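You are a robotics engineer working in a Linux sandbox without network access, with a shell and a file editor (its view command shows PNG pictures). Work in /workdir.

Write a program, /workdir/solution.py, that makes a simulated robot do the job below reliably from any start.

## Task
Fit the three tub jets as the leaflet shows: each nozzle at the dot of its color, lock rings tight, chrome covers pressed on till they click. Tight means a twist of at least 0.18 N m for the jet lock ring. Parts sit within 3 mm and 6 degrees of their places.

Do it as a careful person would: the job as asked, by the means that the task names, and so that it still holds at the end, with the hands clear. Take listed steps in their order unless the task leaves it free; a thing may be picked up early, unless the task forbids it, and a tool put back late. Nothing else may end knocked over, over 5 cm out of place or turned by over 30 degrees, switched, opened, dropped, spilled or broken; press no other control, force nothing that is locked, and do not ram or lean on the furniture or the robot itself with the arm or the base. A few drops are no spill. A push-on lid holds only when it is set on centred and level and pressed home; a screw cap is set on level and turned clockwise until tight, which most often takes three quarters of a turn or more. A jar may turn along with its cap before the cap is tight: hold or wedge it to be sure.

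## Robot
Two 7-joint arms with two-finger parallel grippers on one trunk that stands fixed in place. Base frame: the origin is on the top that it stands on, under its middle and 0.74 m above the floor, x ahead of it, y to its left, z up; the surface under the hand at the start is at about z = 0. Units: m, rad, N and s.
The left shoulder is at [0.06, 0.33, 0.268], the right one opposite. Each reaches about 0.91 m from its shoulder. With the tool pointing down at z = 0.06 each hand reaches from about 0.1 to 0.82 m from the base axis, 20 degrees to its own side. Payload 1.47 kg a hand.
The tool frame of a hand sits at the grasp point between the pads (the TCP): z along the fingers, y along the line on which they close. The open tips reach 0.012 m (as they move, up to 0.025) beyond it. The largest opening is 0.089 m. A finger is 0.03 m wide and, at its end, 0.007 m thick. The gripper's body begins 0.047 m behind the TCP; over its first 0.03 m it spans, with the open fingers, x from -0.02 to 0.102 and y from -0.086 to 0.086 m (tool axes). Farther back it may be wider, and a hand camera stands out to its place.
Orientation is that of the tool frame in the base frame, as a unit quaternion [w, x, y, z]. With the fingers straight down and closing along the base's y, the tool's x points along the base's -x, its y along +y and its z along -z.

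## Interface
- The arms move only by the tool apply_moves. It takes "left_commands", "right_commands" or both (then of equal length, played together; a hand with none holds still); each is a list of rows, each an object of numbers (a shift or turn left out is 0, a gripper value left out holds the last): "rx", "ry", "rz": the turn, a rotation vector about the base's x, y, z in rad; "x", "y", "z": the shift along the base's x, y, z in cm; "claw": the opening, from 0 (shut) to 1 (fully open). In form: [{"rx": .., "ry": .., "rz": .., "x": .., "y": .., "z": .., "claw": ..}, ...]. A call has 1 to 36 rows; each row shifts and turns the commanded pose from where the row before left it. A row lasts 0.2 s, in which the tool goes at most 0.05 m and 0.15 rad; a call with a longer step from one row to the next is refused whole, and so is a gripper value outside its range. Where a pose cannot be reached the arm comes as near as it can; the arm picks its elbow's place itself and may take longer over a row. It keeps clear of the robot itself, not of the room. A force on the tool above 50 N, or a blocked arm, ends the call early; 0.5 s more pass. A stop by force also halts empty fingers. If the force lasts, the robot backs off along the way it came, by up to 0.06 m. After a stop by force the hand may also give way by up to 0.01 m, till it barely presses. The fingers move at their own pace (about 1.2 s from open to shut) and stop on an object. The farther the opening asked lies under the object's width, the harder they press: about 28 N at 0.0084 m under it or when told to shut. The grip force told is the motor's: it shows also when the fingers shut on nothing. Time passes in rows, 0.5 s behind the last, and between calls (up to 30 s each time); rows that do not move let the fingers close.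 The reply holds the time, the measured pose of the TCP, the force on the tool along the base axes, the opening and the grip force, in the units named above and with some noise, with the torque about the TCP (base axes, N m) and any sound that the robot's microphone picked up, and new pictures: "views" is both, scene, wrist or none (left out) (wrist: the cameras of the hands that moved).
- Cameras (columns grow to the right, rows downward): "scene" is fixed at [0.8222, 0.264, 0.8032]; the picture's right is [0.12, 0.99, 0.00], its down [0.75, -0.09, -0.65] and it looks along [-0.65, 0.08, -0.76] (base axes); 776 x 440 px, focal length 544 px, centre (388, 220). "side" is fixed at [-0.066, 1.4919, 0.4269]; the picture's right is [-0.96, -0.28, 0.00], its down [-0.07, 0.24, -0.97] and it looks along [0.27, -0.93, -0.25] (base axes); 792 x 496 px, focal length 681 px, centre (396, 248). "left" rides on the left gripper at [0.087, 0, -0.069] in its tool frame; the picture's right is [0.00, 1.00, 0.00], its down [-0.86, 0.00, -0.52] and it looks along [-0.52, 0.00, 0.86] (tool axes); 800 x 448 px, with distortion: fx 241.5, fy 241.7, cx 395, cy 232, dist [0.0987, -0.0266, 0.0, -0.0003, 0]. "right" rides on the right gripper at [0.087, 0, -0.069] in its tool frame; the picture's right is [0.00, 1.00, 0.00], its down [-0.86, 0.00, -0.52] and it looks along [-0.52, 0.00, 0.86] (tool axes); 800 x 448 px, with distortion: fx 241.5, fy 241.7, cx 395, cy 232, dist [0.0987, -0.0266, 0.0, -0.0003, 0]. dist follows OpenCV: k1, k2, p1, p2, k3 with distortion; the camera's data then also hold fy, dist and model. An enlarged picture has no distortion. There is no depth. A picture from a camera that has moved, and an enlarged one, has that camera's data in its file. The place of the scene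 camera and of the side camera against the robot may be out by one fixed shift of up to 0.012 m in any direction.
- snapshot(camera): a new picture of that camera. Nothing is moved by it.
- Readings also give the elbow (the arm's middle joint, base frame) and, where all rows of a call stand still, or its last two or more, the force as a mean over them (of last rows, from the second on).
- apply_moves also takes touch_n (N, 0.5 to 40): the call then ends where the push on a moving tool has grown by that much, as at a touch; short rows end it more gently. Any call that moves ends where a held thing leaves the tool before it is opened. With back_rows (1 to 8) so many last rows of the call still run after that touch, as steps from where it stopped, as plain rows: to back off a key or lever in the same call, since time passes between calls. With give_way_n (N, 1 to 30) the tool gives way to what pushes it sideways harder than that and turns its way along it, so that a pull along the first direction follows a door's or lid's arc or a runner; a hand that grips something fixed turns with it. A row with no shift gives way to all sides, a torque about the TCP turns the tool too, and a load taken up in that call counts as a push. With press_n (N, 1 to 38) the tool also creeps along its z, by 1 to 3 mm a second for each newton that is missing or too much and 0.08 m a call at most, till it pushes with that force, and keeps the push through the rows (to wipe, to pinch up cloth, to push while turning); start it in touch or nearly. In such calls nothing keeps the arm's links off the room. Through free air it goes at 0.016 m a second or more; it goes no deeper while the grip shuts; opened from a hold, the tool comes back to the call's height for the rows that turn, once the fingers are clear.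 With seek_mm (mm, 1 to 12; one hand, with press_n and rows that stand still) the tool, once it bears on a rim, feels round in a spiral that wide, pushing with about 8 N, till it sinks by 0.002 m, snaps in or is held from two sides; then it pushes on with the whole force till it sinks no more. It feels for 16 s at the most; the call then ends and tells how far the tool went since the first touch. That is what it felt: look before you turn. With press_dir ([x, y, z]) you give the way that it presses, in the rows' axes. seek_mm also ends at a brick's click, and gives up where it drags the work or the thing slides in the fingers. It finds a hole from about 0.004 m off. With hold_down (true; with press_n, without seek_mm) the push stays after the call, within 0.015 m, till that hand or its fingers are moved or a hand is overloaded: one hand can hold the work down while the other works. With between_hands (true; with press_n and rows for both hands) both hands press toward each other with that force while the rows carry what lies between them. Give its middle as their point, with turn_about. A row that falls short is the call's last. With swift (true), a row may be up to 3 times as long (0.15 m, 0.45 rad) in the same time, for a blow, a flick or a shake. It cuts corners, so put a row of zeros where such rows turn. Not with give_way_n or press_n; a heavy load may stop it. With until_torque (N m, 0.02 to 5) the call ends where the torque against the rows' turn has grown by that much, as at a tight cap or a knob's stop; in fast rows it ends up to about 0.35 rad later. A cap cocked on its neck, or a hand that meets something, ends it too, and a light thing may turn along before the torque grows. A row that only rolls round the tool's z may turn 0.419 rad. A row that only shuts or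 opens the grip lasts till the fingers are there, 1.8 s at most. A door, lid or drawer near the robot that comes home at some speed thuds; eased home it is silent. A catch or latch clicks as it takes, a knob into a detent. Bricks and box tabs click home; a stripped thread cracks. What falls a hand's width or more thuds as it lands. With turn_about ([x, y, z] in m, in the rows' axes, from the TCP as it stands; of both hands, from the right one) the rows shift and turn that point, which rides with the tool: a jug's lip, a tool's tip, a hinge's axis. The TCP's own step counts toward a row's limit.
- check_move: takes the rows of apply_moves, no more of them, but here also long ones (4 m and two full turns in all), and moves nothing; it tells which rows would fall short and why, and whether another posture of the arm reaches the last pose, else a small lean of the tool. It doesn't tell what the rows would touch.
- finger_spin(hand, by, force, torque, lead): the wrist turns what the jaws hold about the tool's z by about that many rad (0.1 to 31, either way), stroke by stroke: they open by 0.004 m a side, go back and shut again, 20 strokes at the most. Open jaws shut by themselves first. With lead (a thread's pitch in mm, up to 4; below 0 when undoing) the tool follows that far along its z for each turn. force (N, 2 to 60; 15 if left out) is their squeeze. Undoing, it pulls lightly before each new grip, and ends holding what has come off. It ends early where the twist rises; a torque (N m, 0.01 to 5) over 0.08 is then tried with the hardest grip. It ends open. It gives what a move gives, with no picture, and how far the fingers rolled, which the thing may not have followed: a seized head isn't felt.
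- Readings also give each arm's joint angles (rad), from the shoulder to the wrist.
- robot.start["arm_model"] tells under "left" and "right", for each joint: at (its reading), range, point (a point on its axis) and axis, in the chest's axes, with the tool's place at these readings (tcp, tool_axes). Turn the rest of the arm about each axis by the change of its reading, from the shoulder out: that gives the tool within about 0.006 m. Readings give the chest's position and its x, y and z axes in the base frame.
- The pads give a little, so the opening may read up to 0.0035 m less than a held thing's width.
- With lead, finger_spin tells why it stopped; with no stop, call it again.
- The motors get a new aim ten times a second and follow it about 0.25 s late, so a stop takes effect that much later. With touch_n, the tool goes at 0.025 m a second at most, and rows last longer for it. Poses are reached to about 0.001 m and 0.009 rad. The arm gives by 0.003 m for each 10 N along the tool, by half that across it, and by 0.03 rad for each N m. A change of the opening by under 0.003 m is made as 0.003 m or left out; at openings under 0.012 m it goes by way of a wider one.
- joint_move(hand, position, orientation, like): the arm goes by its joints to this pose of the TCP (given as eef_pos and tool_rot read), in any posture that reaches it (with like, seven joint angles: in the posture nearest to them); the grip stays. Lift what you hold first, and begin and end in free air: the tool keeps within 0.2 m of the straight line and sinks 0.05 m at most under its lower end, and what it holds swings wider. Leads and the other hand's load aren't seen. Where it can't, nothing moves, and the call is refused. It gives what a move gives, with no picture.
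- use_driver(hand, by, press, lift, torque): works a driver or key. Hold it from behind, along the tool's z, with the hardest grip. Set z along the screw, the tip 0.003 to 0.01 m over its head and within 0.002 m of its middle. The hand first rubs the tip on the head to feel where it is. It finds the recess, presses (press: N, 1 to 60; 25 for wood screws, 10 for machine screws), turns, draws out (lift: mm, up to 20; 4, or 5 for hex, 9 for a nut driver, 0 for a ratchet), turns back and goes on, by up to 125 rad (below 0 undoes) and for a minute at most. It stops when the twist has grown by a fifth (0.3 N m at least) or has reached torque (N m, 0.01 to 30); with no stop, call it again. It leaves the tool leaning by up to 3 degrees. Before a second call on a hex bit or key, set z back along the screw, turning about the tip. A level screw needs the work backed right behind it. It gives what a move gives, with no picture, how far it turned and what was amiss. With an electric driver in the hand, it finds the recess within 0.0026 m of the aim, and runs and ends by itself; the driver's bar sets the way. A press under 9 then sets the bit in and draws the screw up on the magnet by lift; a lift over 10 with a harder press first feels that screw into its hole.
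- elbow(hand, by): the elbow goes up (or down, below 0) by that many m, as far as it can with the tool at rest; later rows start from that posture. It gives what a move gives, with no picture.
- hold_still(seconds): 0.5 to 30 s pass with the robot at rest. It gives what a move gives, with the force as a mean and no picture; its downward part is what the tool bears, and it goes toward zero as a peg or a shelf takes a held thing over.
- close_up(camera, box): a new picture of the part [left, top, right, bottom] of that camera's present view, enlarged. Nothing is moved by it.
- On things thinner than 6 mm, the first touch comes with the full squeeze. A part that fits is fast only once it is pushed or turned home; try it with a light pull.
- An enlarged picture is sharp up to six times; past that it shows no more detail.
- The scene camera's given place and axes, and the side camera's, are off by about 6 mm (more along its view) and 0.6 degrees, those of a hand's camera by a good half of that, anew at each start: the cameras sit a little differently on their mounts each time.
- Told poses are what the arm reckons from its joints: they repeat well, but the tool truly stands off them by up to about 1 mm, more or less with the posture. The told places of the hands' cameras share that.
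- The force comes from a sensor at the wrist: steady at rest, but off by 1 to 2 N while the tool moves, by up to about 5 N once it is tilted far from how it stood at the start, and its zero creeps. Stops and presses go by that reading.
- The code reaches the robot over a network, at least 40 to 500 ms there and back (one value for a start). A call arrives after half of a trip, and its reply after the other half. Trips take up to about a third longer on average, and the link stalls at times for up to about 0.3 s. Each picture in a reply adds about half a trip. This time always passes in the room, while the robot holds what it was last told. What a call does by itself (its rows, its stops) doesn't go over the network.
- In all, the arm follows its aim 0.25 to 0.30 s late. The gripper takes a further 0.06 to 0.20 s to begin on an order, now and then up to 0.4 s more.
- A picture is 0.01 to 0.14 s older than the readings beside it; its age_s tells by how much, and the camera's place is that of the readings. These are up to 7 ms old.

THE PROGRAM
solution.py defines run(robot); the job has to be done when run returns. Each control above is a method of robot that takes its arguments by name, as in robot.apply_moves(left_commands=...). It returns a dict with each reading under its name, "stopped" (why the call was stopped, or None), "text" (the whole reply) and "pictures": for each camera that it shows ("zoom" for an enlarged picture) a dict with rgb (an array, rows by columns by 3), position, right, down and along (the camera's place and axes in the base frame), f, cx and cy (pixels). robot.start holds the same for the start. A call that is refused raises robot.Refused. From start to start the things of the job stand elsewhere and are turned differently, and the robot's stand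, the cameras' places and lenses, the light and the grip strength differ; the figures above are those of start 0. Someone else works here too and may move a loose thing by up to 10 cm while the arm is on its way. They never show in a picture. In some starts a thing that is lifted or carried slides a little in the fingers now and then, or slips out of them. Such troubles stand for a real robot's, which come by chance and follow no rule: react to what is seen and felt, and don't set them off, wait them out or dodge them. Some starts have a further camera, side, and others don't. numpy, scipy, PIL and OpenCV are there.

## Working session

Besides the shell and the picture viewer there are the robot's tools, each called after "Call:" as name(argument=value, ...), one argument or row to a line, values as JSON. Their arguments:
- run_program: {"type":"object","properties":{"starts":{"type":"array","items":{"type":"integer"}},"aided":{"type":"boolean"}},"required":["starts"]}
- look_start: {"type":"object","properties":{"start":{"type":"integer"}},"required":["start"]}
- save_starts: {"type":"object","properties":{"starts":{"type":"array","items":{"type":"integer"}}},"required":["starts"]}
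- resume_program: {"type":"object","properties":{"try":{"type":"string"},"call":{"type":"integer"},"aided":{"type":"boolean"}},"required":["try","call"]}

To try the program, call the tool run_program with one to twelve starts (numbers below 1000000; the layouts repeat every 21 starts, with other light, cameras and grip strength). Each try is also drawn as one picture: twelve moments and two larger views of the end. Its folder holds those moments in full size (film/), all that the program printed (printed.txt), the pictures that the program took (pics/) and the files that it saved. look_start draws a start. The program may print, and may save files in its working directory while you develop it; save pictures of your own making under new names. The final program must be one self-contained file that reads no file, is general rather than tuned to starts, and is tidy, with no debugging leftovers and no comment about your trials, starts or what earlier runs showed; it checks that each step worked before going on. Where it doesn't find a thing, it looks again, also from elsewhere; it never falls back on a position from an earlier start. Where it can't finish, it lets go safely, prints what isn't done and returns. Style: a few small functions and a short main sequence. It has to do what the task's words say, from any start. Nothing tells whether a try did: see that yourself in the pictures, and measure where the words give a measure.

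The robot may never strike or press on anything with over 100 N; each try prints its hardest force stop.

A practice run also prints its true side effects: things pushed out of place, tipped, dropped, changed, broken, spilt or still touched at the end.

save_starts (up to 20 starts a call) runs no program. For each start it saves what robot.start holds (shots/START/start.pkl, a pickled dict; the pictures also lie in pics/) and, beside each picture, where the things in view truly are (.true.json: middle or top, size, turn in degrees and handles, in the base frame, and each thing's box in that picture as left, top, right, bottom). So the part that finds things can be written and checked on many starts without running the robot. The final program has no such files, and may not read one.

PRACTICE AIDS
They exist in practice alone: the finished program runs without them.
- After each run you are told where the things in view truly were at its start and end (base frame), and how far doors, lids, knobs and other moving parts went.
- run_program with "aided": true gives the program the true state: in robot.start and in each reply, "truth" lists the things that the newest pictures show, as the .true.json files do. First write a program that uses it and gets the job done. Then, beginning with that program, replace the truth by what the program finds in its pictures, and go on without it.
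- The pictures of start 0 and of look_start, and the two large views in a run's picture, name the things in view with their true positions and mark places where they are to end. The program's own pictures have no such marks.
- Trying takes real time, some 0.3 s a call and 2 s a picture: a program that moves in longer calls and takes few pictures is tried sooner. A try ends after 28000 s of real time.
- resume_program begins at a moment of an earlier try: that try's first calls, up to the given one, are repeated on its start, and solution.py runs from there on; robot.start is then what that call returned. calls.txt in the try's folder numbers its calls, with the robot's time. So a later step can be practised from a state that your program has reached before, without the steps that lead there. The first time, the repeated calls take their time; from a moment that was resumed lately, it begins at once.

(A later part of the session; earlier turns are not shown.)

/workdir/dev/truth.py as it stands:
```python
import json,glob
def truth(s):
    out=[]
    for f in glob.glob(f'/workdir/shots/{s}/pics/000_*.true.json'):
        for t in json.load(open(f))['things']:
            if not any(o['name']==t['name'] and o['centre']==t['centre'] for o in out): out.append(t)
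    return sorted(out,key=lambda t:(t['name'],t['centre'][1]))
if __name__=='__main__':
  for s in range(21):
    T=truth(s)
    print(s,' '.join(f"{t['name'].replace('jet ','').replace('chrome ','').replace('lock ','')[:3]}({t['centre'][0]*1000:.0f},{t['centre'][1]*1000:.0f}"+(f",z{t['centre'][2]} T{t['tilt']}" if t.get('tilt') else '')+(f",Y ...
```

```bash
cd /workdir; python3 - <<'EOF'
import sys; sys.path.insert(0,'dev')
from truth import truth
for t in truth(3): print(t)
for t in truth(19): 
    if 'nozzle' in t['name']: print(t)
EOF
cat > solution.py <<'EOF'
import numpy as np
def run(robot):
    print(dir(robot))
    r=robot.close_up(camera='scene',box=[90,60,350,300])
    r=robot.close_up(camera='scene',box=[100,80,250,200])
    r=robot.close_up(camera='scene',box=[200,70,350,200])
    r=robot.close_up(camera='scene',box=[140,160,290,290])
    r=robot.close_up(camera='scene',box=[340,170,480,320])
    r=robot.close_up(camera='scene',box=[300,320,490,420])
    r=robot.close_up(camera='scene',box=[310,150,480,240])
    r=robot.close_up(camera='scene',box=[220,240,360,340])
    print(r.keys(), r['text'])
    print({k:v for k,v in r['pictures']['zoom'].items() if k!='rgb'}, r['pictures']['zoom']['rgb'].shape)
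EOF
```

```text
{'name': 'blue jet nozzle', 'centre': [0.268, 0.575, 0.035], 'size': [0.027, 0.027, 0.056], 'yaw': -179.0, 'tilt': 0, 'foot_top_z': [0.007, 0.063], 'box': [553, 193, 572, 229]}
{'name': 'chrome jet cover', 'centre': [0.436, -0.002, 0.021], 'size': [0.055, 0.055, 0.027], 'yaw': -111.0, 'tilt': 0, 'foot_top_z': [0.007, 0.034], 'box': [432, 412, 498, 474]}
{'name': 'chrome jet cover', 'centre': [0.375, 0.09, 0.021], 'size': [0.055, 0.055, 0.027], 'yaw': 170.0, 'tilt': 0, 'foot_top_z': [0.007, 0.034], 'box': [433, 349, 489, 397]}
{'name': 'chrome jet cover', 'centre': [0.424, 0.179, 0.021], 'size': [0.055, 0.055, 0.027], 'yaw': -139.0, 'tilt': 0, 'foot_top_z': [0.007, 0.034], 'box': [516, 329, 571, 374]}
{'name': 'grey jet nozzle', 'centre': [0.265, 0.501, 0.035], 'size': [0.027, 0.027, 0.056], 'yaw': 9.0, 'tilt': 0, 'foot_top_z': [0.007, 0.063], 'box': [532, 204, 551, 242]}
{'name': 'jet gasket', 'centre': [0.258, -0.05, 0.017], 'size': [0.048, 0.048, 0.005], 'yaw': -90.0, 'tilt': 0, 'foot_top_z': [0.014, 0.019], 'box': [255, 382, 307, 415]}
{'name': 'jet gasket', 'centre': [0.213, 0.035, 0.017], 'size': [0.048, 0.048, 0.005], 'yaw': -90.0, 'tilt': 0, 'foot_top_z': [0.014, 0.019], 'box': [286, 334, 331, 361]}
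{'name': 'jet gasket', 'centre': [0.303, 0.035, 0.017], 'size': [0.048, 0.048, 0.005], 'yaw': -90.0, 'tilt': 0, 'foot_top_z': [0.014, 0.019], 'box': [348, 360, 396, 390]}
{'name': 'jet lock ring', 'centre': [0.374, 0.33, 0.015], 'size': [0.046, 0.046, 0.015], 'yaw': -111.0, 'tilt': 0, 'foot_top_z': [0.007, 0.022], 'box': [540, 279, 578, 306]}
{'name': 'jet lock ring', 'centre': [0.403, 0.415, 0.015], 'size': [0.046, 0.046, 0.015], 'yaw': -90.0, 'tilt': 0, 'foot_top_z': [0.007, 0.022], 'box': [587, 264, 624, 288]}
{'name': 'jet lock ring', 'centre': [0.443, 0.498, 0.015], 'size': [0.046, 0.046, 0.015], 'yaw': 42.0, 'tilt': 0, 'foot_top_z': [0.007, 0.022], 'box': [637, 252, 674, 275]}
{'name': 'jet panel', 'centre': [0.253, 0.25, 0.039], 'size': [0.32, 0.11, 0.063], 'yaw': -90.0, 'tilt': 0, 'foot_top_z': [0.007, 0.07], 'box': [331, 217, 542, 359]}
{'name': 'tub jets board', 'centre': [0.328, 0.25, 0.007], 'size': [0.7, 0.34, 0.014], 'yaw': -90.0, 'tilt': 0, 'foot_top_z': [0.0, 0.014], 'box': [176, 210, 713, 496]}
{'name': 'tub jets leaflet', 'centre': [0.6, 0.25, 0.133], 'size': [0.42, 0.193, 0.265], 'yaw': -90.0, 'tilt': 0, 'foot_top_z': [0.0, 0.265], 'box': [556, 191, 792, 496]}
{'name': 'yellow jet nozzle', 'centre': [0.11, 0.499, 0.014], 'size': [0.027, 0.027, 0.056], 'yaw': -85.0, 'tilt': 90, 'foot_top_z': [-0.006, 0.033], 'box': [439, 208, 474, 225]}
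{'name': 'blue jet nozzle', 'centre': [0.276, 0.751, 0.014], 'size': [0.027, 0.027, 0.056], 'yaw': -5.0, 'tilt': 90, 'foot_top_z': [-0.006, 0.033], 'box': [545, 221, 568, 240]}
{'name': 'grey jet nozzle', 'centre': [0.308, 0.602, 0.035], 'size': [0.027, 0.027, 0.056], 'yaw': -79.0, 'tilt': 0, 'foot_top_z': [0.007, 0.063], 'box': [533, 230, 550, 264]}
{'name': 'yellow jet nozzle', 'centre': [0.117, 0.508, 0.014], 'size': [0.027, 0.027, 0.056], 'yaw': -92.0, 'tilt': 90, 'foot_top_z': [-0.003, 0.031], 'box': [407, 240, 438, 257]}
```

Call:
run_program(
  starts=[3],
  aided=true,
)

```text
start 3: the program ran to its end; ended at 6 s after 8 calls; force stops 0; side effects: none; picture: runs/003_start3/film.png
truly, at the start (base frame, m): blue jet nozzle middle [0.268, 0.575, 0.035], turned -179.0 degrees; jet gasket middle [0.213, 0.035, 0.017], turned -90.0 degrees; yellow jet nozzle middle [0.11, 0.499, 0.014], turned -85.0 degrees; jet gasket middle [0.258, -0.05, 0.017], turned -90.0 degrees; grey jet nozzle middle [0.265, 0.501, 0.035], turned 9.0 degrees; jet gasket middle [0.303, 0.035, 0.017], turned -90.0 degrees; jet lock ring middle [0.443, 0.498, 0.015], turned 42.0 degrees; chrome jet cover middle [0.424, 0.179, 0.021], turned -139.0 degrees; jet lock ring middle [0.403, 0.415, 0.015], turned -90.0 degrees; chrome jet cover middle [0.375, 0.09, 0.021], turned 170.0 degrees; jet lock ring middle [0.374, 0.33, 0.015], turned -111.0 degrees; chrome jet cover middle [0.436, -0.002, 0.021], turned -111.0 degrees; jet panel middle [0.253, 0.25, 0.039], turned -90.0 degrees; tub jets board middle [0.328, 0.25, 0.007], turned -90.0 degrees; tub jets leaflet middle [0.6, 0.25, 0.133], turned -90.0 degrees
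truly, at the end (base frame, m): blue jet nozzle middle [0.268, 0.575, 0.035], turned -179.0 degrees; jet gasket middle [0.213, 0.035, 0.017], turned -90.0 degrees; yellow jet nozzle middle [0.11, 0.499, 0.014], turned -85.0 degrees; jet gasket middle [0.258, -0.05, 0.017], turned -90.0 degrees; grey jet nozzle middle [0.265, 0.501, 0.035], turned 9.0 degrees; jet gasket middle [0.303, 0.035, 0.017], turned -90.0 degrees; jet lock ring middle [0.443, 0.498, 0.015], turned 42.0 degrees; chrome jet cover middle [0.424, 0.179, 0.021], turned -139.0 degrees; jet lock ring middle [0.403, 0.415, 0.015], turned -90.0 degrees; chrome jet cover middle [0.375, 0.09, 0.021], turned 170.0 degrees; jet lock ring middle [0.374, 0.33, 0.015], turned -111.0 degrees; chrome jet cover middle [0.436, -0.002, 0.021], turned -111.0 degrees; jet panel middle [0.253, 0.25, 0.039], turned -90.0 degrees; tub jets board middle [0.328, 0.25, 0.007], turned -90.0 degrees; tub jets leaflet middle [0.6, 0.25, 0.133], turned -90.0 degrees
['Refused', '__class__', '__copy__', '__deepcopy__', '__delattr__', '__dict__', '__dir__', '__doc__', '__eq__', '__firstlineno__', '__format__', '__ge__', '__getattr__', '__getattribute__', '__getstate__', '__gt__', '__hash__', '__init__', '__init_subclass__', '__le__', '__lt__', '__module__', '__ne__', '__new__', '__reduce__', '__reduce_ex__', '__repr__', '__setattr__', '__sizeof__', '__static_attributes__', '__str__', '__subclasshook__', '__weakref__', '_answer', '_n', 'start']
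dict_keys(['stopped', 'text', '4.40 times; it has an f, cx and cy of its own', 'truth', 'pictures']) 4.40 times; it has an f, cx and cy of its own
{'position': array([0.0373, 0.9538, 0.6009]), 'right': array([-0.9302, -0.3672,  0.    ]), 'down': array([-0.2067,  0.5237, -0.8264]), 'along': array([ 0.3034, -0.7687, -0.563 ]), 'f': 2294.0, 'cx': 819.2, 'cy': -88.0, 'age_s': 0.112} (440, 776, 3)
```

```bash
cd /workdir; ls -R runs/003_start3 | head -60; cat runs/003_start3/calls.txt; python3 - <<'EOF'
import cv2,glob,numpy as np
fs=sorted(glob.glob('runs/003_start3/pics/*zoom*.png'))
print(fs)
ims=[cv2.resize(cv2.imread(f),(776,440)) for f in fs]
for f in fs: print(cv2.imread(f).shape)
cv2.imwrite('dev/a.png',np.vstack([np.hstack(ims[i:i+2]) for i in (0,2)]))
cv2.imwrite('dev/b.png',np.vstack([np.hstack(ims[i:i+2]) for i in (4,6)]))
EOF
```

```text
runs/003_start3:
calls.txt
film
film.png
pics
printed.txt
solution.py

runs/003_start3/film:
00_0s.png
01_0s.png
02_0s.png
03_5s.png
04_5s.png
05_5s.png
06_5s.png
07_5s.png
08_5s.png
09_6s.png
10_6s.png
11_6s.png

runs/003_start3/pics:
000_left.json
000_left.png
000_right.json
000_right.png
000_scene.json
000_scene.png
000_side.json
000_side.png
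001_zoom.json
001_zoom.png
002_zoom.json
002_zoom.png
003_zoom.json
003_zoom.png
004_zoom.json
004_zoom.png
005_zoom.json
005_zoom.png
006_zoom.json
006_zoom.png
007_zoom.json
007_zoom.png
009_zoom.json
009_zoom.png
1 0.3 s close_up
2 1.2 s close_up
3 2.1 s close_up
4 2.8 s close_up
5 3.6 s close_up
6 4.4 s close_up
7 5.2 s close_up
8 5.9 s close_up
['runs/003_start3/pics/001_zoom.png', 'runs/003_start3/pics/002_zoom.png', 'runs/003_start3/pics/003_zoom.png', 'runs/003_start3/pics/004_zoom.png', 'runs/003_start3/pics/005_zoom.png', 'runs/003_start3/pics/006_zoom.png', 'runs/003_start3/pics/007_zoom.png', 'runs/003_start3/pics/009_zoom.png']
(440, 776, 3)
(440, 776, 3)
(440, 776, 3)
(440, 776, 3)
(440, 776, 3)
(440, 776, 3)
(440, 776, 3)
(440, 776, 3)
```

View /workdir/dev/a.png

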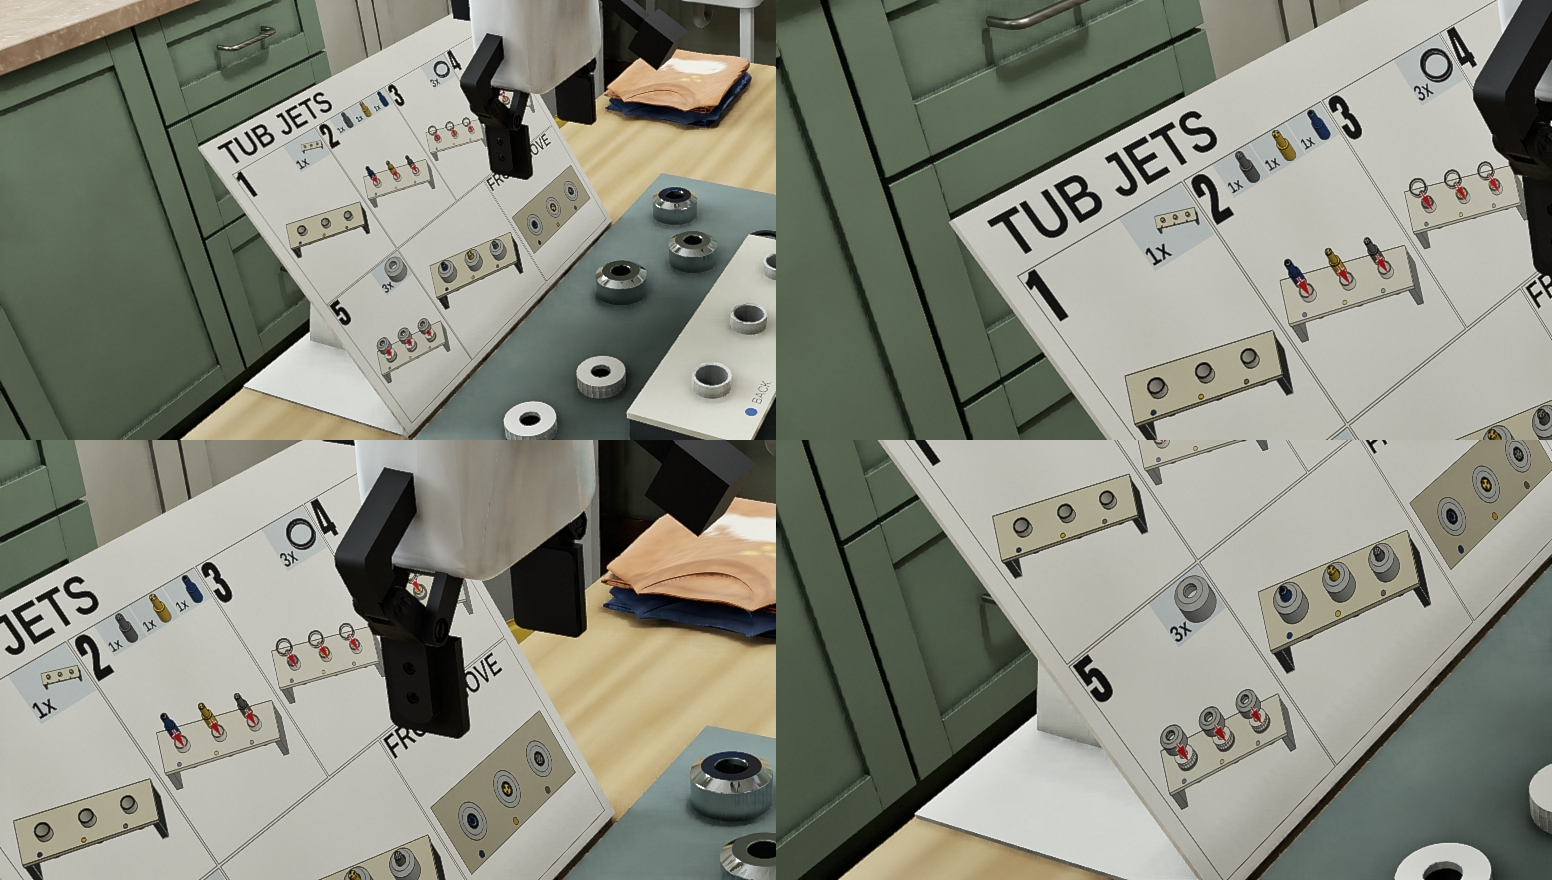

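View /workdir/dev/b.png

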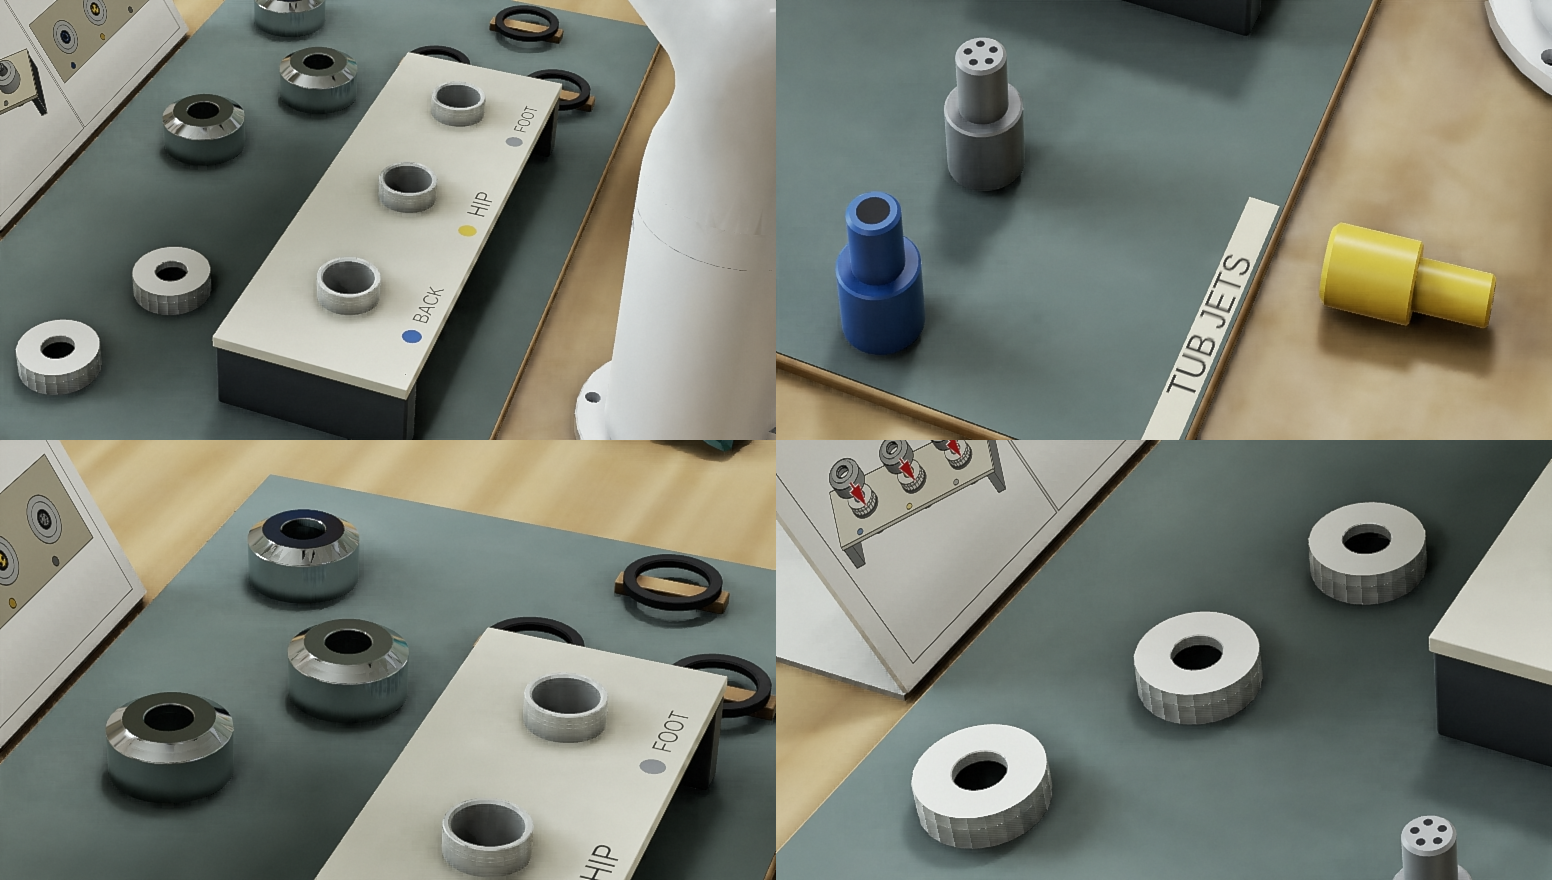

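Call:
look_start(
  start=19,
)

```text
clock: 0.0
left_eef_pos: [0.4216, 0.4828, 0.2884]
left_tool_rot: [0.0, 0.0, 1.0, 0.0]
left_force: [0.0, 0.0, 0.0]
left_ft_torque: [0.0, 0.0, 0.0]
left_grip_width: 0.0888
left_finger_force: 0.0
left_joint angles: [-0.84, -0.316, 0.384, 2.164, 0.122, 1.274, 2.632]
left_elbow: [0.045, 0.283, 0.5621]
right_eef_pos: [0.3887, 0.0485, 0.2942]
right_tool_rot: [0.0, 0.0, 1.0, 0.0]
right_force: [0.0, 0.0, 0.0]
right_ft_torque: [0.0, 0.0, 0.0]
right_grip_width: 0.0888
right_finger_force: 0.2
right_joint angles: [0.775, 0.075, 0.084, 1.761, -0.007, 1.306, -2.281]
right_elbow: [0.11, -0.2749, 0.5559]
chest position: [0.0, -0.0001, 0.268]
chest axes: [[1.0, -0.0004, 0.0], [0.0004, 1.0, 0.0], [0.0, 0.0, 1.0]]
pictures: runs/004_start19/pics/000_scene.png, runs/004_start19/pics/000_right.png, runs/004_start19/pics/000_left.png, runs/004_start19/pics/000_side.png
```

View /workdir/dev/m2.png

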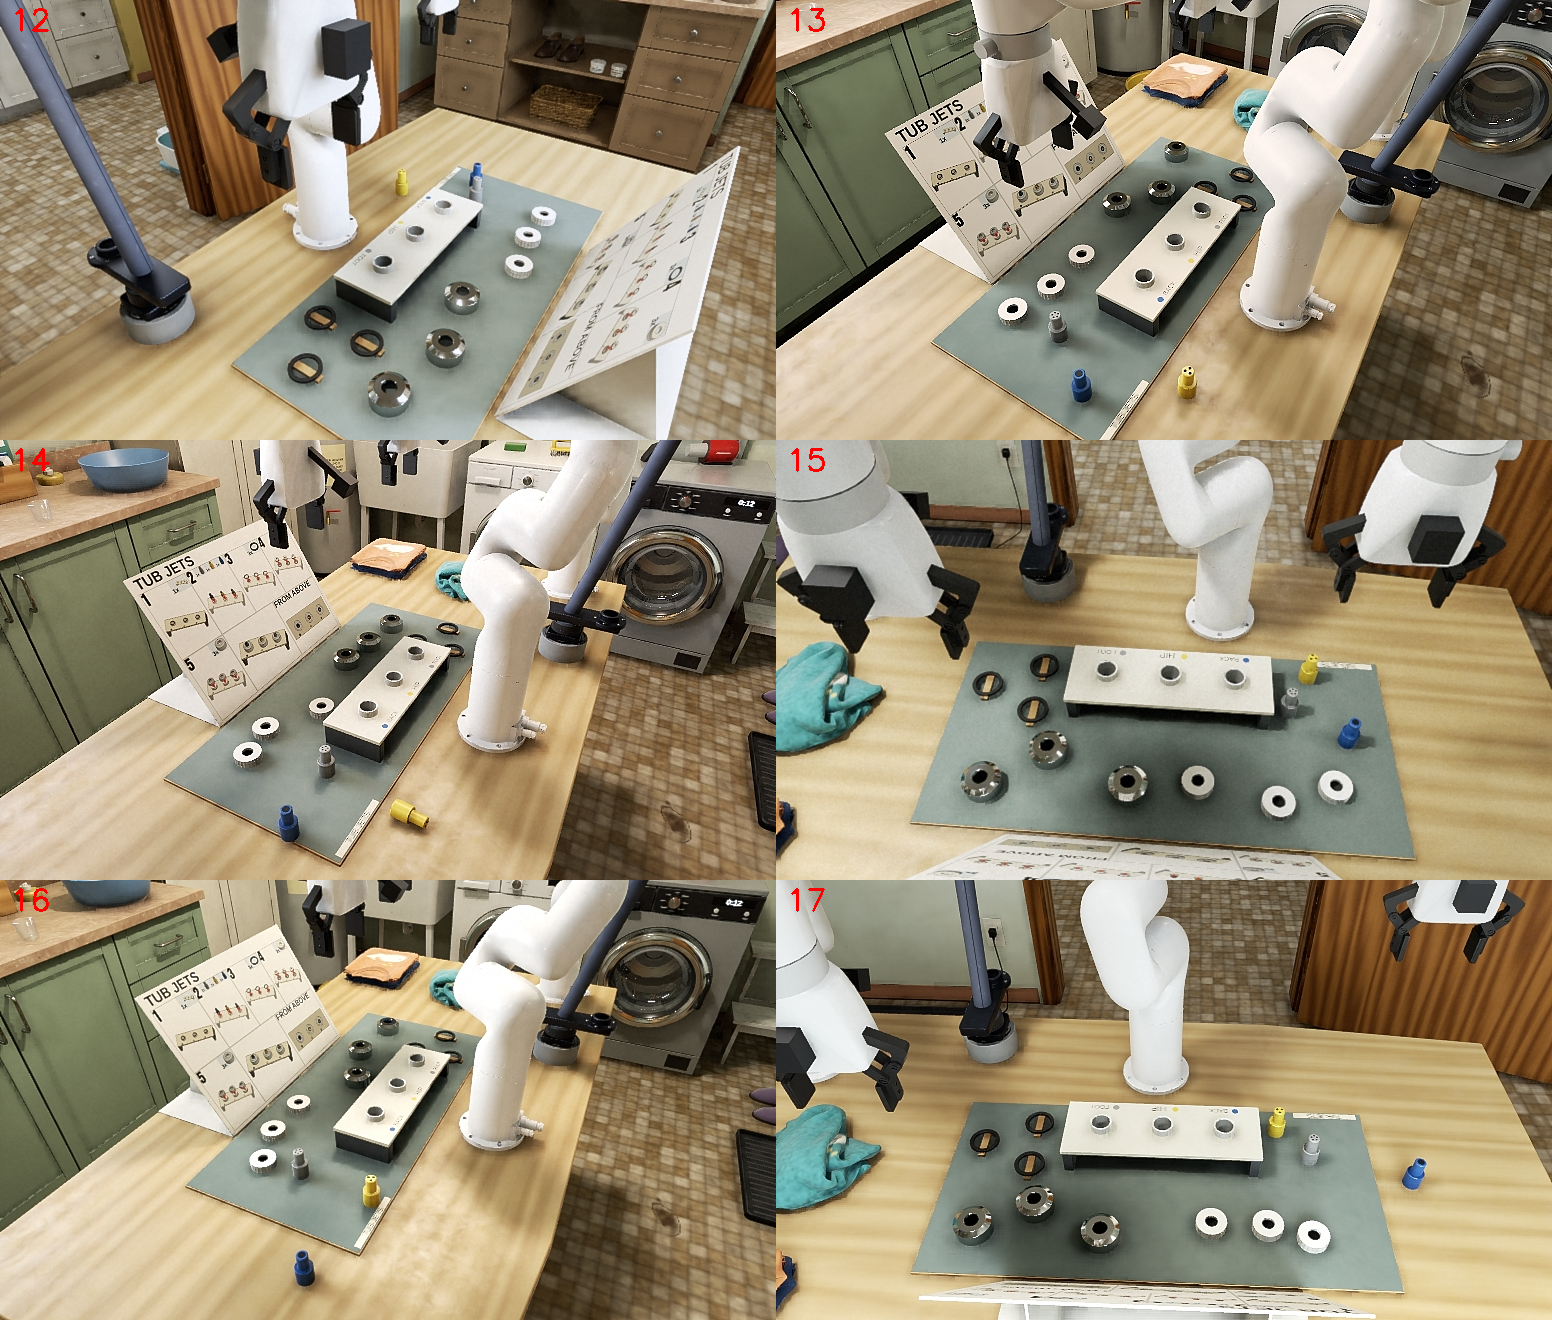

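View /workdir/runs/003_start3/film.png

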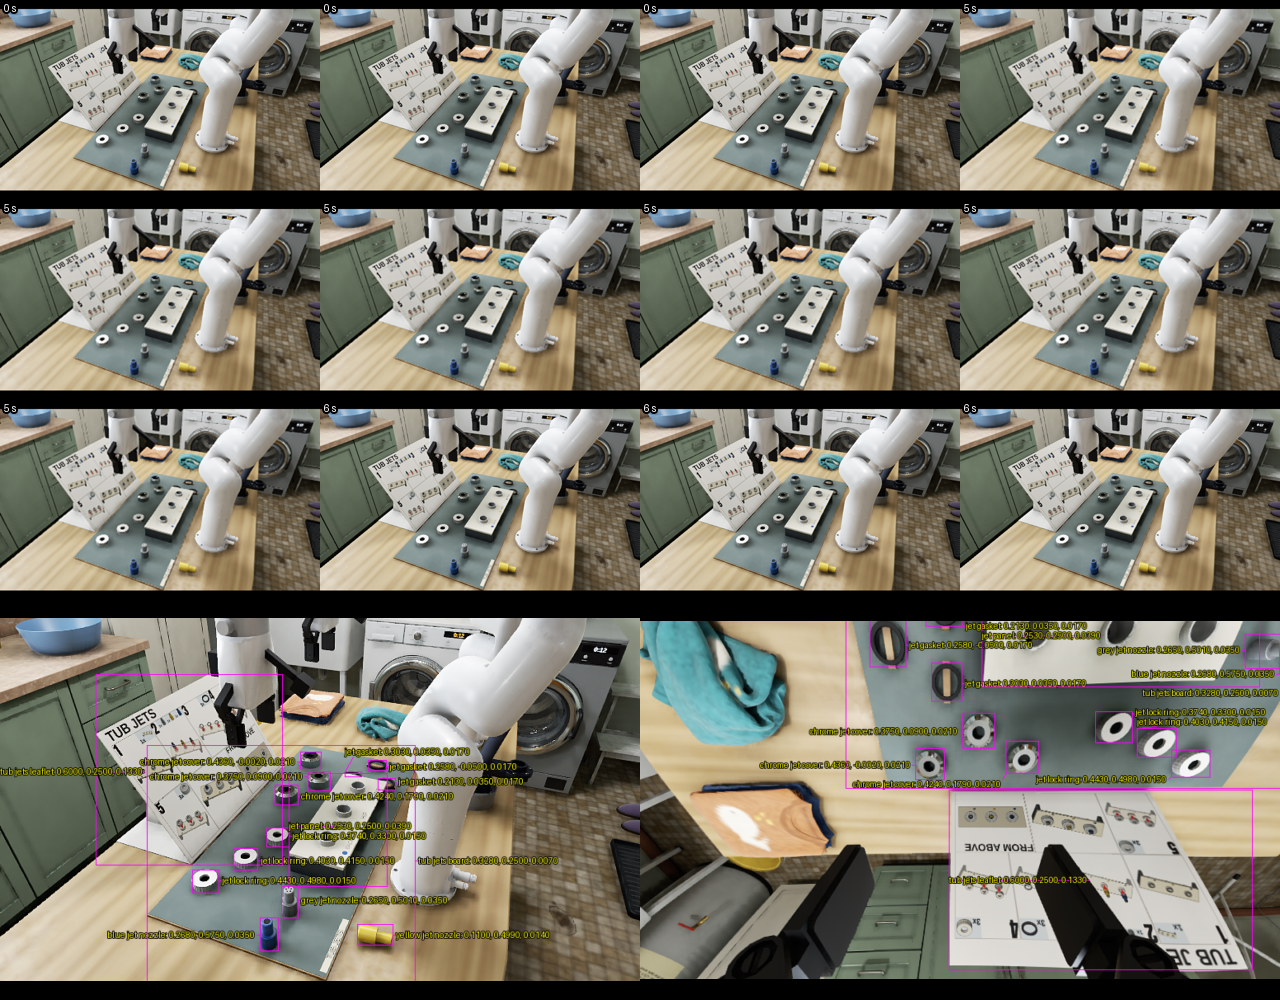

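```bash
cd /workdir; cat > dev/lib.py <<'EOF'
import numpy as np, cv2, pickle, os
from scipy.spatial.transform import Rotation as Rot
np.set_printoptions(precision=4, suppress=True, linewidth=160)
def down(h, tilt=0.0):
    """tool frame: camera side toward heading h; tilt>0 leans the camera up"""
    x=np.array([np.cos(h),np.sin(h),0]); z=np.array([0,0,-1.]); y=np.cross(z,x)
    R=np.column_stack([x,y,z])
    return R@Rot.from_rotvec([0,tilt,0]).as_matrix()
class Arm:
    def __init__(s,robot,side):
        s.r=robot; s.side=side; s.last=robot.start; s.n=0
    def upd(s,r):
        if s.side+'_eef_pos' in r: s.last=r
        return r
    @property
    def p(s): return np.array(s.last[s.side+'_eef_pos'],float)
    @property
    def R(s):
        w,x,y,z=s.last[s.side+'_tool_rot']; return Rot.from_quat([x,y,z,w]).as_matrix()
    @property
    def h(s):
        y=s.R[:,1]; return np.arctan2(y[0],-y[1])
    def show(s,tag=''):
        r=s.last; k=s.side
        extra={a:b for a,b in r.items() if not a.startswith(('left_','right_','chest')) and a not in('text','pictures','truth','stopped','clock','arm_model')}
        print(f"[{r.get('clock')}] {tag}: p={s.p} h={np.degrees(s.h):.1f} z={s.R[:,2]} F={r[k+'_force']} T={r[k+'_ft_torque']} w={r[k+'_grip_width']} ff={r[k+'_finger_force']} q={r[k+'_joint angles']} stop={r['stopped']} {extra if extra else ''}")
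    def rows(s,rows,**kw):
        return s.upd(s.r.apply_moves(**{s.side+'_commands':rows},**kw))
    def line(s,d,rv=(0,0,0),step=0.04,rstep=0.14,claw=None):
        d=np.array(d,float); rv=np.array(rv,float)
        n=max(1,int(np.ceil(max(np.linalg.norm(d)/step,np.linalg.norm(rv)/rstep))))
        row=dict(zip(('x','y','z','rx','ry','rz'),map(float,np.r_[d*100,rv]/n)))
        if claw is not None: row['claw']=float(claw)
        return [dict(row) for _ in range(n)]
    def go(s,p=None,R=None,turn=None,step=0.04,claw=None,settle=0,**kw):
        d=np.zeros(3) if p is None else np.array(p)-s.p
        rv=np.zeros(3) if R is None else Rot.from_matrix(R@s.R.T).as_rotvec()
        if turn is not None: rv=np.array([0,0,turn])
        rows=s.line(d,rv,step,claw=claw)+[{'x':0.}]*settle
        while rows:
            r=s.rows(rows[:36],**kw); rows=rows[36:]
            if r['stopped']: break
        return r
    def goh(s,p,h,**kw):
        """go with heading h, turning the way that keeps joint 7 in range"""
        base=np.array([0.06,0.33 if s.side=='left' else -0.33])
        az0=np.arctan2(*(s.p[:2]-base)[::-1]); az1=np.arctan2(*(np.array(p[:2])-base)[::-1])
        q7=s.last[s.side+'_joint angles'][6]*(1 if s.side=='left' else -1)
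        w=lambda a:(a+np.pi)%(2*np.pi)-np.pi
        h0=az0+q7+w(s.h-az0-q7)
        h1=az1+w(h-az1)
        s.go(p,turn=h1-h0,**kw)
        kw.pop('claw',None)
        return s.go(p,down(h),**kw)
    def claw(s,w,**kw):
        return s.rows([{'claw':float(np.clip(w/0.089,0,1))}],**kw)
    def zoom(s,pt,half,cam=None,ref=None):
        cam=cam or s.side
        if cam==s.side:
            c=s.p+s.R@np.array([0.087,0,-0.069]); A=s.R@np.array([[0,1,0],[-0.856,0,-0.517],[-0.517,0,0.856]]).T
            f,cx,cy,W,H=241.5,395,232,800,448
        else:
            q=ref or s.r.start['pictures'][cam]; c=q['position']; A=np.column_stack([q['right'],q['down'],q['along']]); f,cx,cy=q['f'],q['cx'],q['cy']; H,W=q['rgb'].shape[:2]
        v=A.T@(np.array(pt)-c); u=v[:2]/v[2]
        if cam==s.side:
            r2=u@u; u=u*(1+0.0987*r2-0.0266*r2*r2)
        u=u*f+[cx,cy]; hh=f*half/v[2]; hw=hh*W/H
        u=np.clip(u,[hw,hh],[W-hw,H-hh])
        box=[int(u[0]-hw),int(u[1]-hh),int(u[0]+hw),int(u[1]+hh)]
        r=s.r.close_up(camera=cam,box=box)
        return r
def things(r,name): return [t for t in r['truth'] if name in t['name']] if isinstance(r['truth'],list) else [t for t in r['truth']['things'] if name in t['name']]
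EOF
cat > dev/e1.py <<'EOF'
def run(robot):
    L=Arm(robot,'left'); Rr=Arm(robot,'right')
    print(type(robot.start['truth']), robot.start['truth'][:2])
    L.show('start')
    Rr.go([0.30,-0.15,0.35]); Rr.show('right away')
    L.goh([0.30,0.40,0.30],0.0,views='both'); L.show('a')
    L.go(None,None); L.show('a still')
    L.goh([0.253,0.35,0.13],0.0,views='both'); L.show('b')
    r=L.zoom([0.253,0.35,0.07],0.03); print(r['text']); print({k:v for k,v in r['pictures']['zoom'].items() if k!='rgb'})
    L.zoom([0.253,0.35,0.2],0.12,'side')
    L.goh([0.253,0.35,0.13],np.pi/2,views='both'); L.show('c')
    L.zoom([0.253,0.35,0.07],0.03)
    L.zoom([0.253,0.35,0.2],0.12,'side')
    L.goh([0.253,0.35,0.13],-np.pi/2,views='both'); L.show('d')
    L.zoom([0.253,0.35,0.07],0.03)
    L.zoom([0.253,0.35,0.2],0.12,'side')
    L.zoom([0.253,0.45,0.06],0.03,'side')
    L.goh([0.35,0.35,0.25],np.pi*0.9); L.show('e')
    L.go(None,down(np.pi*0.9,-0.5),views='both'); L.show('f')
    L.zoom([0.56,0.35,0.14],0.15)
EOF
cat > dev/mk.sh <<'EOF'
#!/bin/bash
cat /workdir/dev/lib.py /workdir/dev/$1 > /workdir/solution.py
EOF
chmod +x dev/mk.sh; dev/mk.sh e1.py
cat > dev/mont.py <<'EOF'
import sys,cv2,numpy as np,glob,os
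# usage: mont.py out cols width files...
out,cols,W=sys.argv[1],int(sys.argv[2]),int(sys.argv[3])
ims=[]
for f in sys.argv[4:]:
    im=cv2.imread(f); H=int(W*0.57); s=min(W/im.shape[1],H/im.shape[0])
    im=cv2.resize(im,None,fx=s,fy=s,interpolation=cv2.INTER_AREA); c=np.zeros((H,W,3),np.uint8); c[:im.shape[0],:im.shape[1]]=im[:H,:W]
    cv2.putText(c,os.path.basename(f)[:-4],(5,18),0,0.55,(0,0,255),2); ims.append(c)
while len(ims)%cols: ims.append(np.zeros_like(ims[0]))
cv2.imwrite(out,np.vstack([np.hstack(ims[i:i+cols]) for i in range(0,len(ims),cols)]))
EOF
```

```text
(no output)
```

Call:
run_program(
  starts=[0],
  aided=true,
)

```text
start 0: the program ran to its end; ended at 38 s after 21 calls; force stops 0; side effects: none; picture: runs/005_start0/film.png
truly, at the start (base frame, m): blue jet nozzle middle [0.22, 0.669, 0.035], turned -157.0 degrees; jet gasket middle [0.213, 0.135, 0.017], turned -90.0 degrees; yellow jet nozzle middle [0.161, 0.568, 0.035], turned 11.0 degrees; jet gasket middle [0.258, 0.05, 0.017], turned -90.0 degrees; grey jet nozzle middle [0.257, 0.575, 0.035], turned 31.0 degrees; jet gasket middle [0.303, 0.135, 0.017], turned -90.0 degrees; jet lock ring middle [0.429, 0.598, 0.015], turned -170.0 degrees; chrome jet cover middle [0.382, 0.286, 0.021], turned 135.0 degrees; jet lock ring middle [0.427, 0.499, 0.015], turned 41.0 degrees; chrome jet cover middle [0.408, 0.16, 0.021], turned -16.0 degrees; jet lock ring middle [0.409, 0.407, 0.015], turned -1.0 degrees; chrome jet cover middle [0.408, 0.04, 0.021], turned -62.0 degrees; teal pajama top middle [0.31, -0.228, 0.022], its own corners (two of the hem, then the upper outer ends) [[0.333, -0.279, 0.003], [0.304, -0.224, 0.002], [0.372, -0.196, 0.001],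 [0.195, -0.272, 0.002]], the middle of its top edge [0.275, -0.183, 0.002], 22% lying open
truly, at the end (base frame, m): blue jet nozzle middle [0.22, 0.669, 0.035], turned -157.0 degrees; jet gasket middle [0.213, 0.135, 0.017], turned -90.0 degrees; yellow jet nozzle middle [0.161, 0.568, 0.035], turned 11.0 degrees; jet gasket middle [0.258, 0.05, 0.017], turned -90.0 degrees; grey jet nozzle middle [0.257, 0.575, 0.035], turned 31.0 degrees; jet gasket middle [0.303, 0.135, 0.017], turned -90.0 degrees; jet lock ring middle [0.429, 0.598, 0.015], turned -170.0 degrees; chrome jet cover middle [0.382, 0.286, 0.021], turned 135.0 degrees; jet lock ring middle [0.427, 0.499, 0.015], turned 41.0 degrees; chrome jet cover middle [0.408, 0.16, 0.021], turned -16.0 degrees; jet lock ring middle [0.409, 0.407, 0.015], turned -1.0 degrees; chrome jet cover middle [0.408, 0.04, 0.021], turned -62.0 degrees; jet panel middle [0.253, 0.35, 0.039], turned -90.0 degrees; tub jets board middle [0.328, 0.35, 0.007], turned -90.0 degrees; tub jets leaflet middle [0.6, 0.35, 0.133], turned -90.0 degrees; teal pajama top middle [0.31, -0.228, 0.022], its own corners (two of the hem, then the upper outer ends) [[0.333, -0.279, 0.003], [0.304, -0.224, 0.002], [0.372, -0.196, 0.001], [0.195, -0.272, 0.002]], the middle of its top edge [0.275, -0.183, 0.002], 22% lying open
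79.9 z=[ 0.002  0.004 -1.   ] F=[0.0, 0.0, 0.0] T=[0.0, 0.0, 0.0] w=0.0888 ff=0.1 q=[-1.189, -0.269, -0.056, 2.084, -0.016, 1.323, 1.906] stop=None 
[1.9] right away: p=[ 0.2996 -0.1504  0.3492] h=179.9 z=[ 0.002  0.004 -1.   ] F=[0.1, 0.2, 0.1] T=[-0.02, 0.02, 0.0] w=0.0888 ff=0.1 q=[0.693, -0.607, -0.035, 2.236, -0.019, 1.508, -2.475] stop=None {"right joints allow a turn about the tool's z of": [6.283, -2.094]}
[8.5] a: p=[0.3003 0.3998 0.2999] h=0.5 z=[ 0.004 -0.008 -1.   ] F=[-0.1, 0.0, 0.2] T=[0.01, -0.01, 0.0] w=0.0888 ff=0.1 q=[-0.227, -0.808, -0.044, 2.491, -0.023, 1.457, -0.248] stop=None {"left joints allow a turn about the tool's z of": [4.538, -5.061]}
[9.8] a still: p=[0.3003 0.3998 0.2999] h=0.3 z=[ 0.004 -0.008 -1.   ] F=[0.1, 0.2, 0.2] T=[-0.02, 0.01, 0.0] w=0.0888 ff=0.0 q=[-0.227, -0.808, -0.044, 2.491, -0.023, 1.457, -0.248] stop=None {"left joints allow a turn about the tool's z of": [4.538, -5.061]}
[12.8] b: p=[0.2529 0.3502 0.1304] h=-0.1 z=[ 0.     0.002 -1.   ] F=[0.0, 0.0, 0.0] T=[-0.01, 0.0, 0.0] w=0.0888 ff=0.0 q=[-0.148, -1.018, 0.054, 3.068, 0.049, 1.093, -0.143] stop=None {"left joints allow a turn about the tool's z of": [4.014, -3.665]}
4.84 times; it has an f, cx and cy of its own
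{'position': array([0.3402, 0.3499, 0.1993]), 'right': array([-0.0025, -1.    , -0.0007]), 'down': array([-0.8557,  0.0018,  0.5176]), 'along': array([-0.5176,  0.0019, -0.8557]), 'f': 1169.3, 'cx': 399.7, 'cy': 168.8, 'age_s': 0.029}
[18.2] c: p=[0.253  0.3504 0.13  ] h=90.2 z=[ 0.0043 -0.0071 -1.    ] F=[0.1, 0.0, 0.0] T=[0.0, 0.02, 0.0] w=0.0888 ff=0.1 q=[-0.464, -1.077, 0.412, 3.056, 0.403, 1.155, 1.143] stop=None {"left joints allow a turn about the tool's z of": [5.585, -2.094]}
[25.9] d: p=[0.253  0.3499 0.1302] h=-89.9 z=[-0.0028 -0.     -1.    ] F=[0.2, 0.0, 0.2] T=[-0.01, 0.03, 0.0] w=0.0888 ff=0.0 q=[0.157, -1.044, -0.307, 3.058, -0.293, 1.126, -1.44] stop=None {"left joints allow a turn about the tool's z of": [2.443, -5.061]}
[35.4] e: p=[0.3504 0.3499 0.2496] h=161.8 z=[-0.004   0.0006 -1.    ] F=[0.1, 0.1, 0.0] T=[-0.04, 0.01, 0.0] w=0.0888 ff=0.0 q=[-0.908, -0.84, 0.644, 2.515, 0.471, 1.379, 2.283] stop=None {"left joints allow a turn about the tool's z of": [6.283, -1.745]}
[37.0] f: p=[0.3504 0.3506 0.25  ] h=162.0 z=[ 0.4585 -0.1528 -0.8755] F=[0.3, 0.0, 0.0] T=[-0.01, 0.05, -0.02] w=0.0888 ff=0.1 q=[-0.724, -1.152, 0.374, 2.868, 0.791, 1.138, 2.07] stop=None {"left joints allow a turn about the tool's z of": [6.283, -1.222]}
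```

```bash
cd /workdir; ls runs/005_start0/pics | grep png | tr '\n' ' '; head -c 1500 runs/005_start0/printed.txt; cd runs/005_start0/pics; python3 /workdir/dev/mont.py /workdir/dev/a.png 2 790 $(ls *zoom.png)
```

```text
000_left.png 000_right.png 000_scene.png 000_side.png 002_left.png 002_scene.png 003_left.png 003_scene.png 005_left.png 005_scene.png 006_left.png 006_scene.png 007_zoom.png 008_zoom.png 009_left.png 009_scene.png 010_left.png 010_scene.png 011_zoom.png 012_zoom.png 013_left.png 013_scene.png 014_left.png 014_scene.png 015_zoom.png 016_zoom.png 017_zoom.png 021_left.png 021_scene.png 022_zoom.png <class 'list'> [{'name': 'blue jet nozzle', 'centre': [0.22, 0.669, 0.035], 'size': [0.027, 0.027, 0.056], 'yaw': -157.0, 'tilt': 0, 'foot_top_z': [0.007, 0.063]}, {'name': 'jet gasket', 'centre': [0.213, 0.135, 0.017], 'size': [0.048, 0.048, 0.005], 'yaw': -90.0, 'tilt': 0, 'foot_top_z': [0.014, 0.019]}]
[0.0] start: p=[0.1862 0.7104 0.31  ] h=-179.9 z=[ 0.002  0.004 -1.   ] F=[0.0, 0.0, 0.0] T=[0.0, 0.0, 0.0] w=0.0888 ff=0.1 q=[-1.189, -0.269, -0.056, 2.084, -0.016, 1.323, 1.906] stop=None 
[1.9] right away: p=[ 0.2996 -0.1504  0.3492] h=179.9 z=[ 0.002  0.004 -1.   ] F=[0.1, 0.2, 0.1] T=[-0.02, 0.02, 0.0] w=0.0888 ff=0.1 q=[0.693, -0.607, -0.035, 2.236, -0.019, 1.508, -2.475] stop=None {"right joints allow a turn about the tool's z of": [6.283, -2.094]}
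[8.5] a: p=[0.3003 0.3998 0.2999] h=0.5 z=[ 0.004 -0.008 -1.   ] F=[-0.1, 0.0, 0.2] T=[0.01, -0.01, 0.0] w=0.0888 ff=0.1 q=[-0.227, -0.808, -0.044, 2.491, -0.023, 1.457, -0.248] stop=None {"left joints allow a turn about the tool's z of": [4.538, -5.061]}
[9.8] a still: p=[0.3003 0.3998 0.2999] h=0.3 z=[ 0.004 -0.008 -1.   ] F=[0.1, 0.2, 0.2] T=[-0.02, 0.01, 0.0] w=0.0888 ff=0.0 q=[-0.227, -0.808, -0.044, 2.491, -0.023, 1.457, -0.248] stop=None {"left joints allow a turn about the tool's z of": [4.538, -5.061]}
[12.8] b: p=[0.2529 0.3502 0.1304] h=-0.1 z=[ 0.     0.002 -1.   ] F=[0.0, 0.0, 0.0] T=[-0.01, 0.0, 0.0] w=0.0888 ff=0.0 q=[-0.148, -1.018, 0.054, 3.068, 0.049, 1.093, -0.143] stop=None {"left joints allow a turn abo
```

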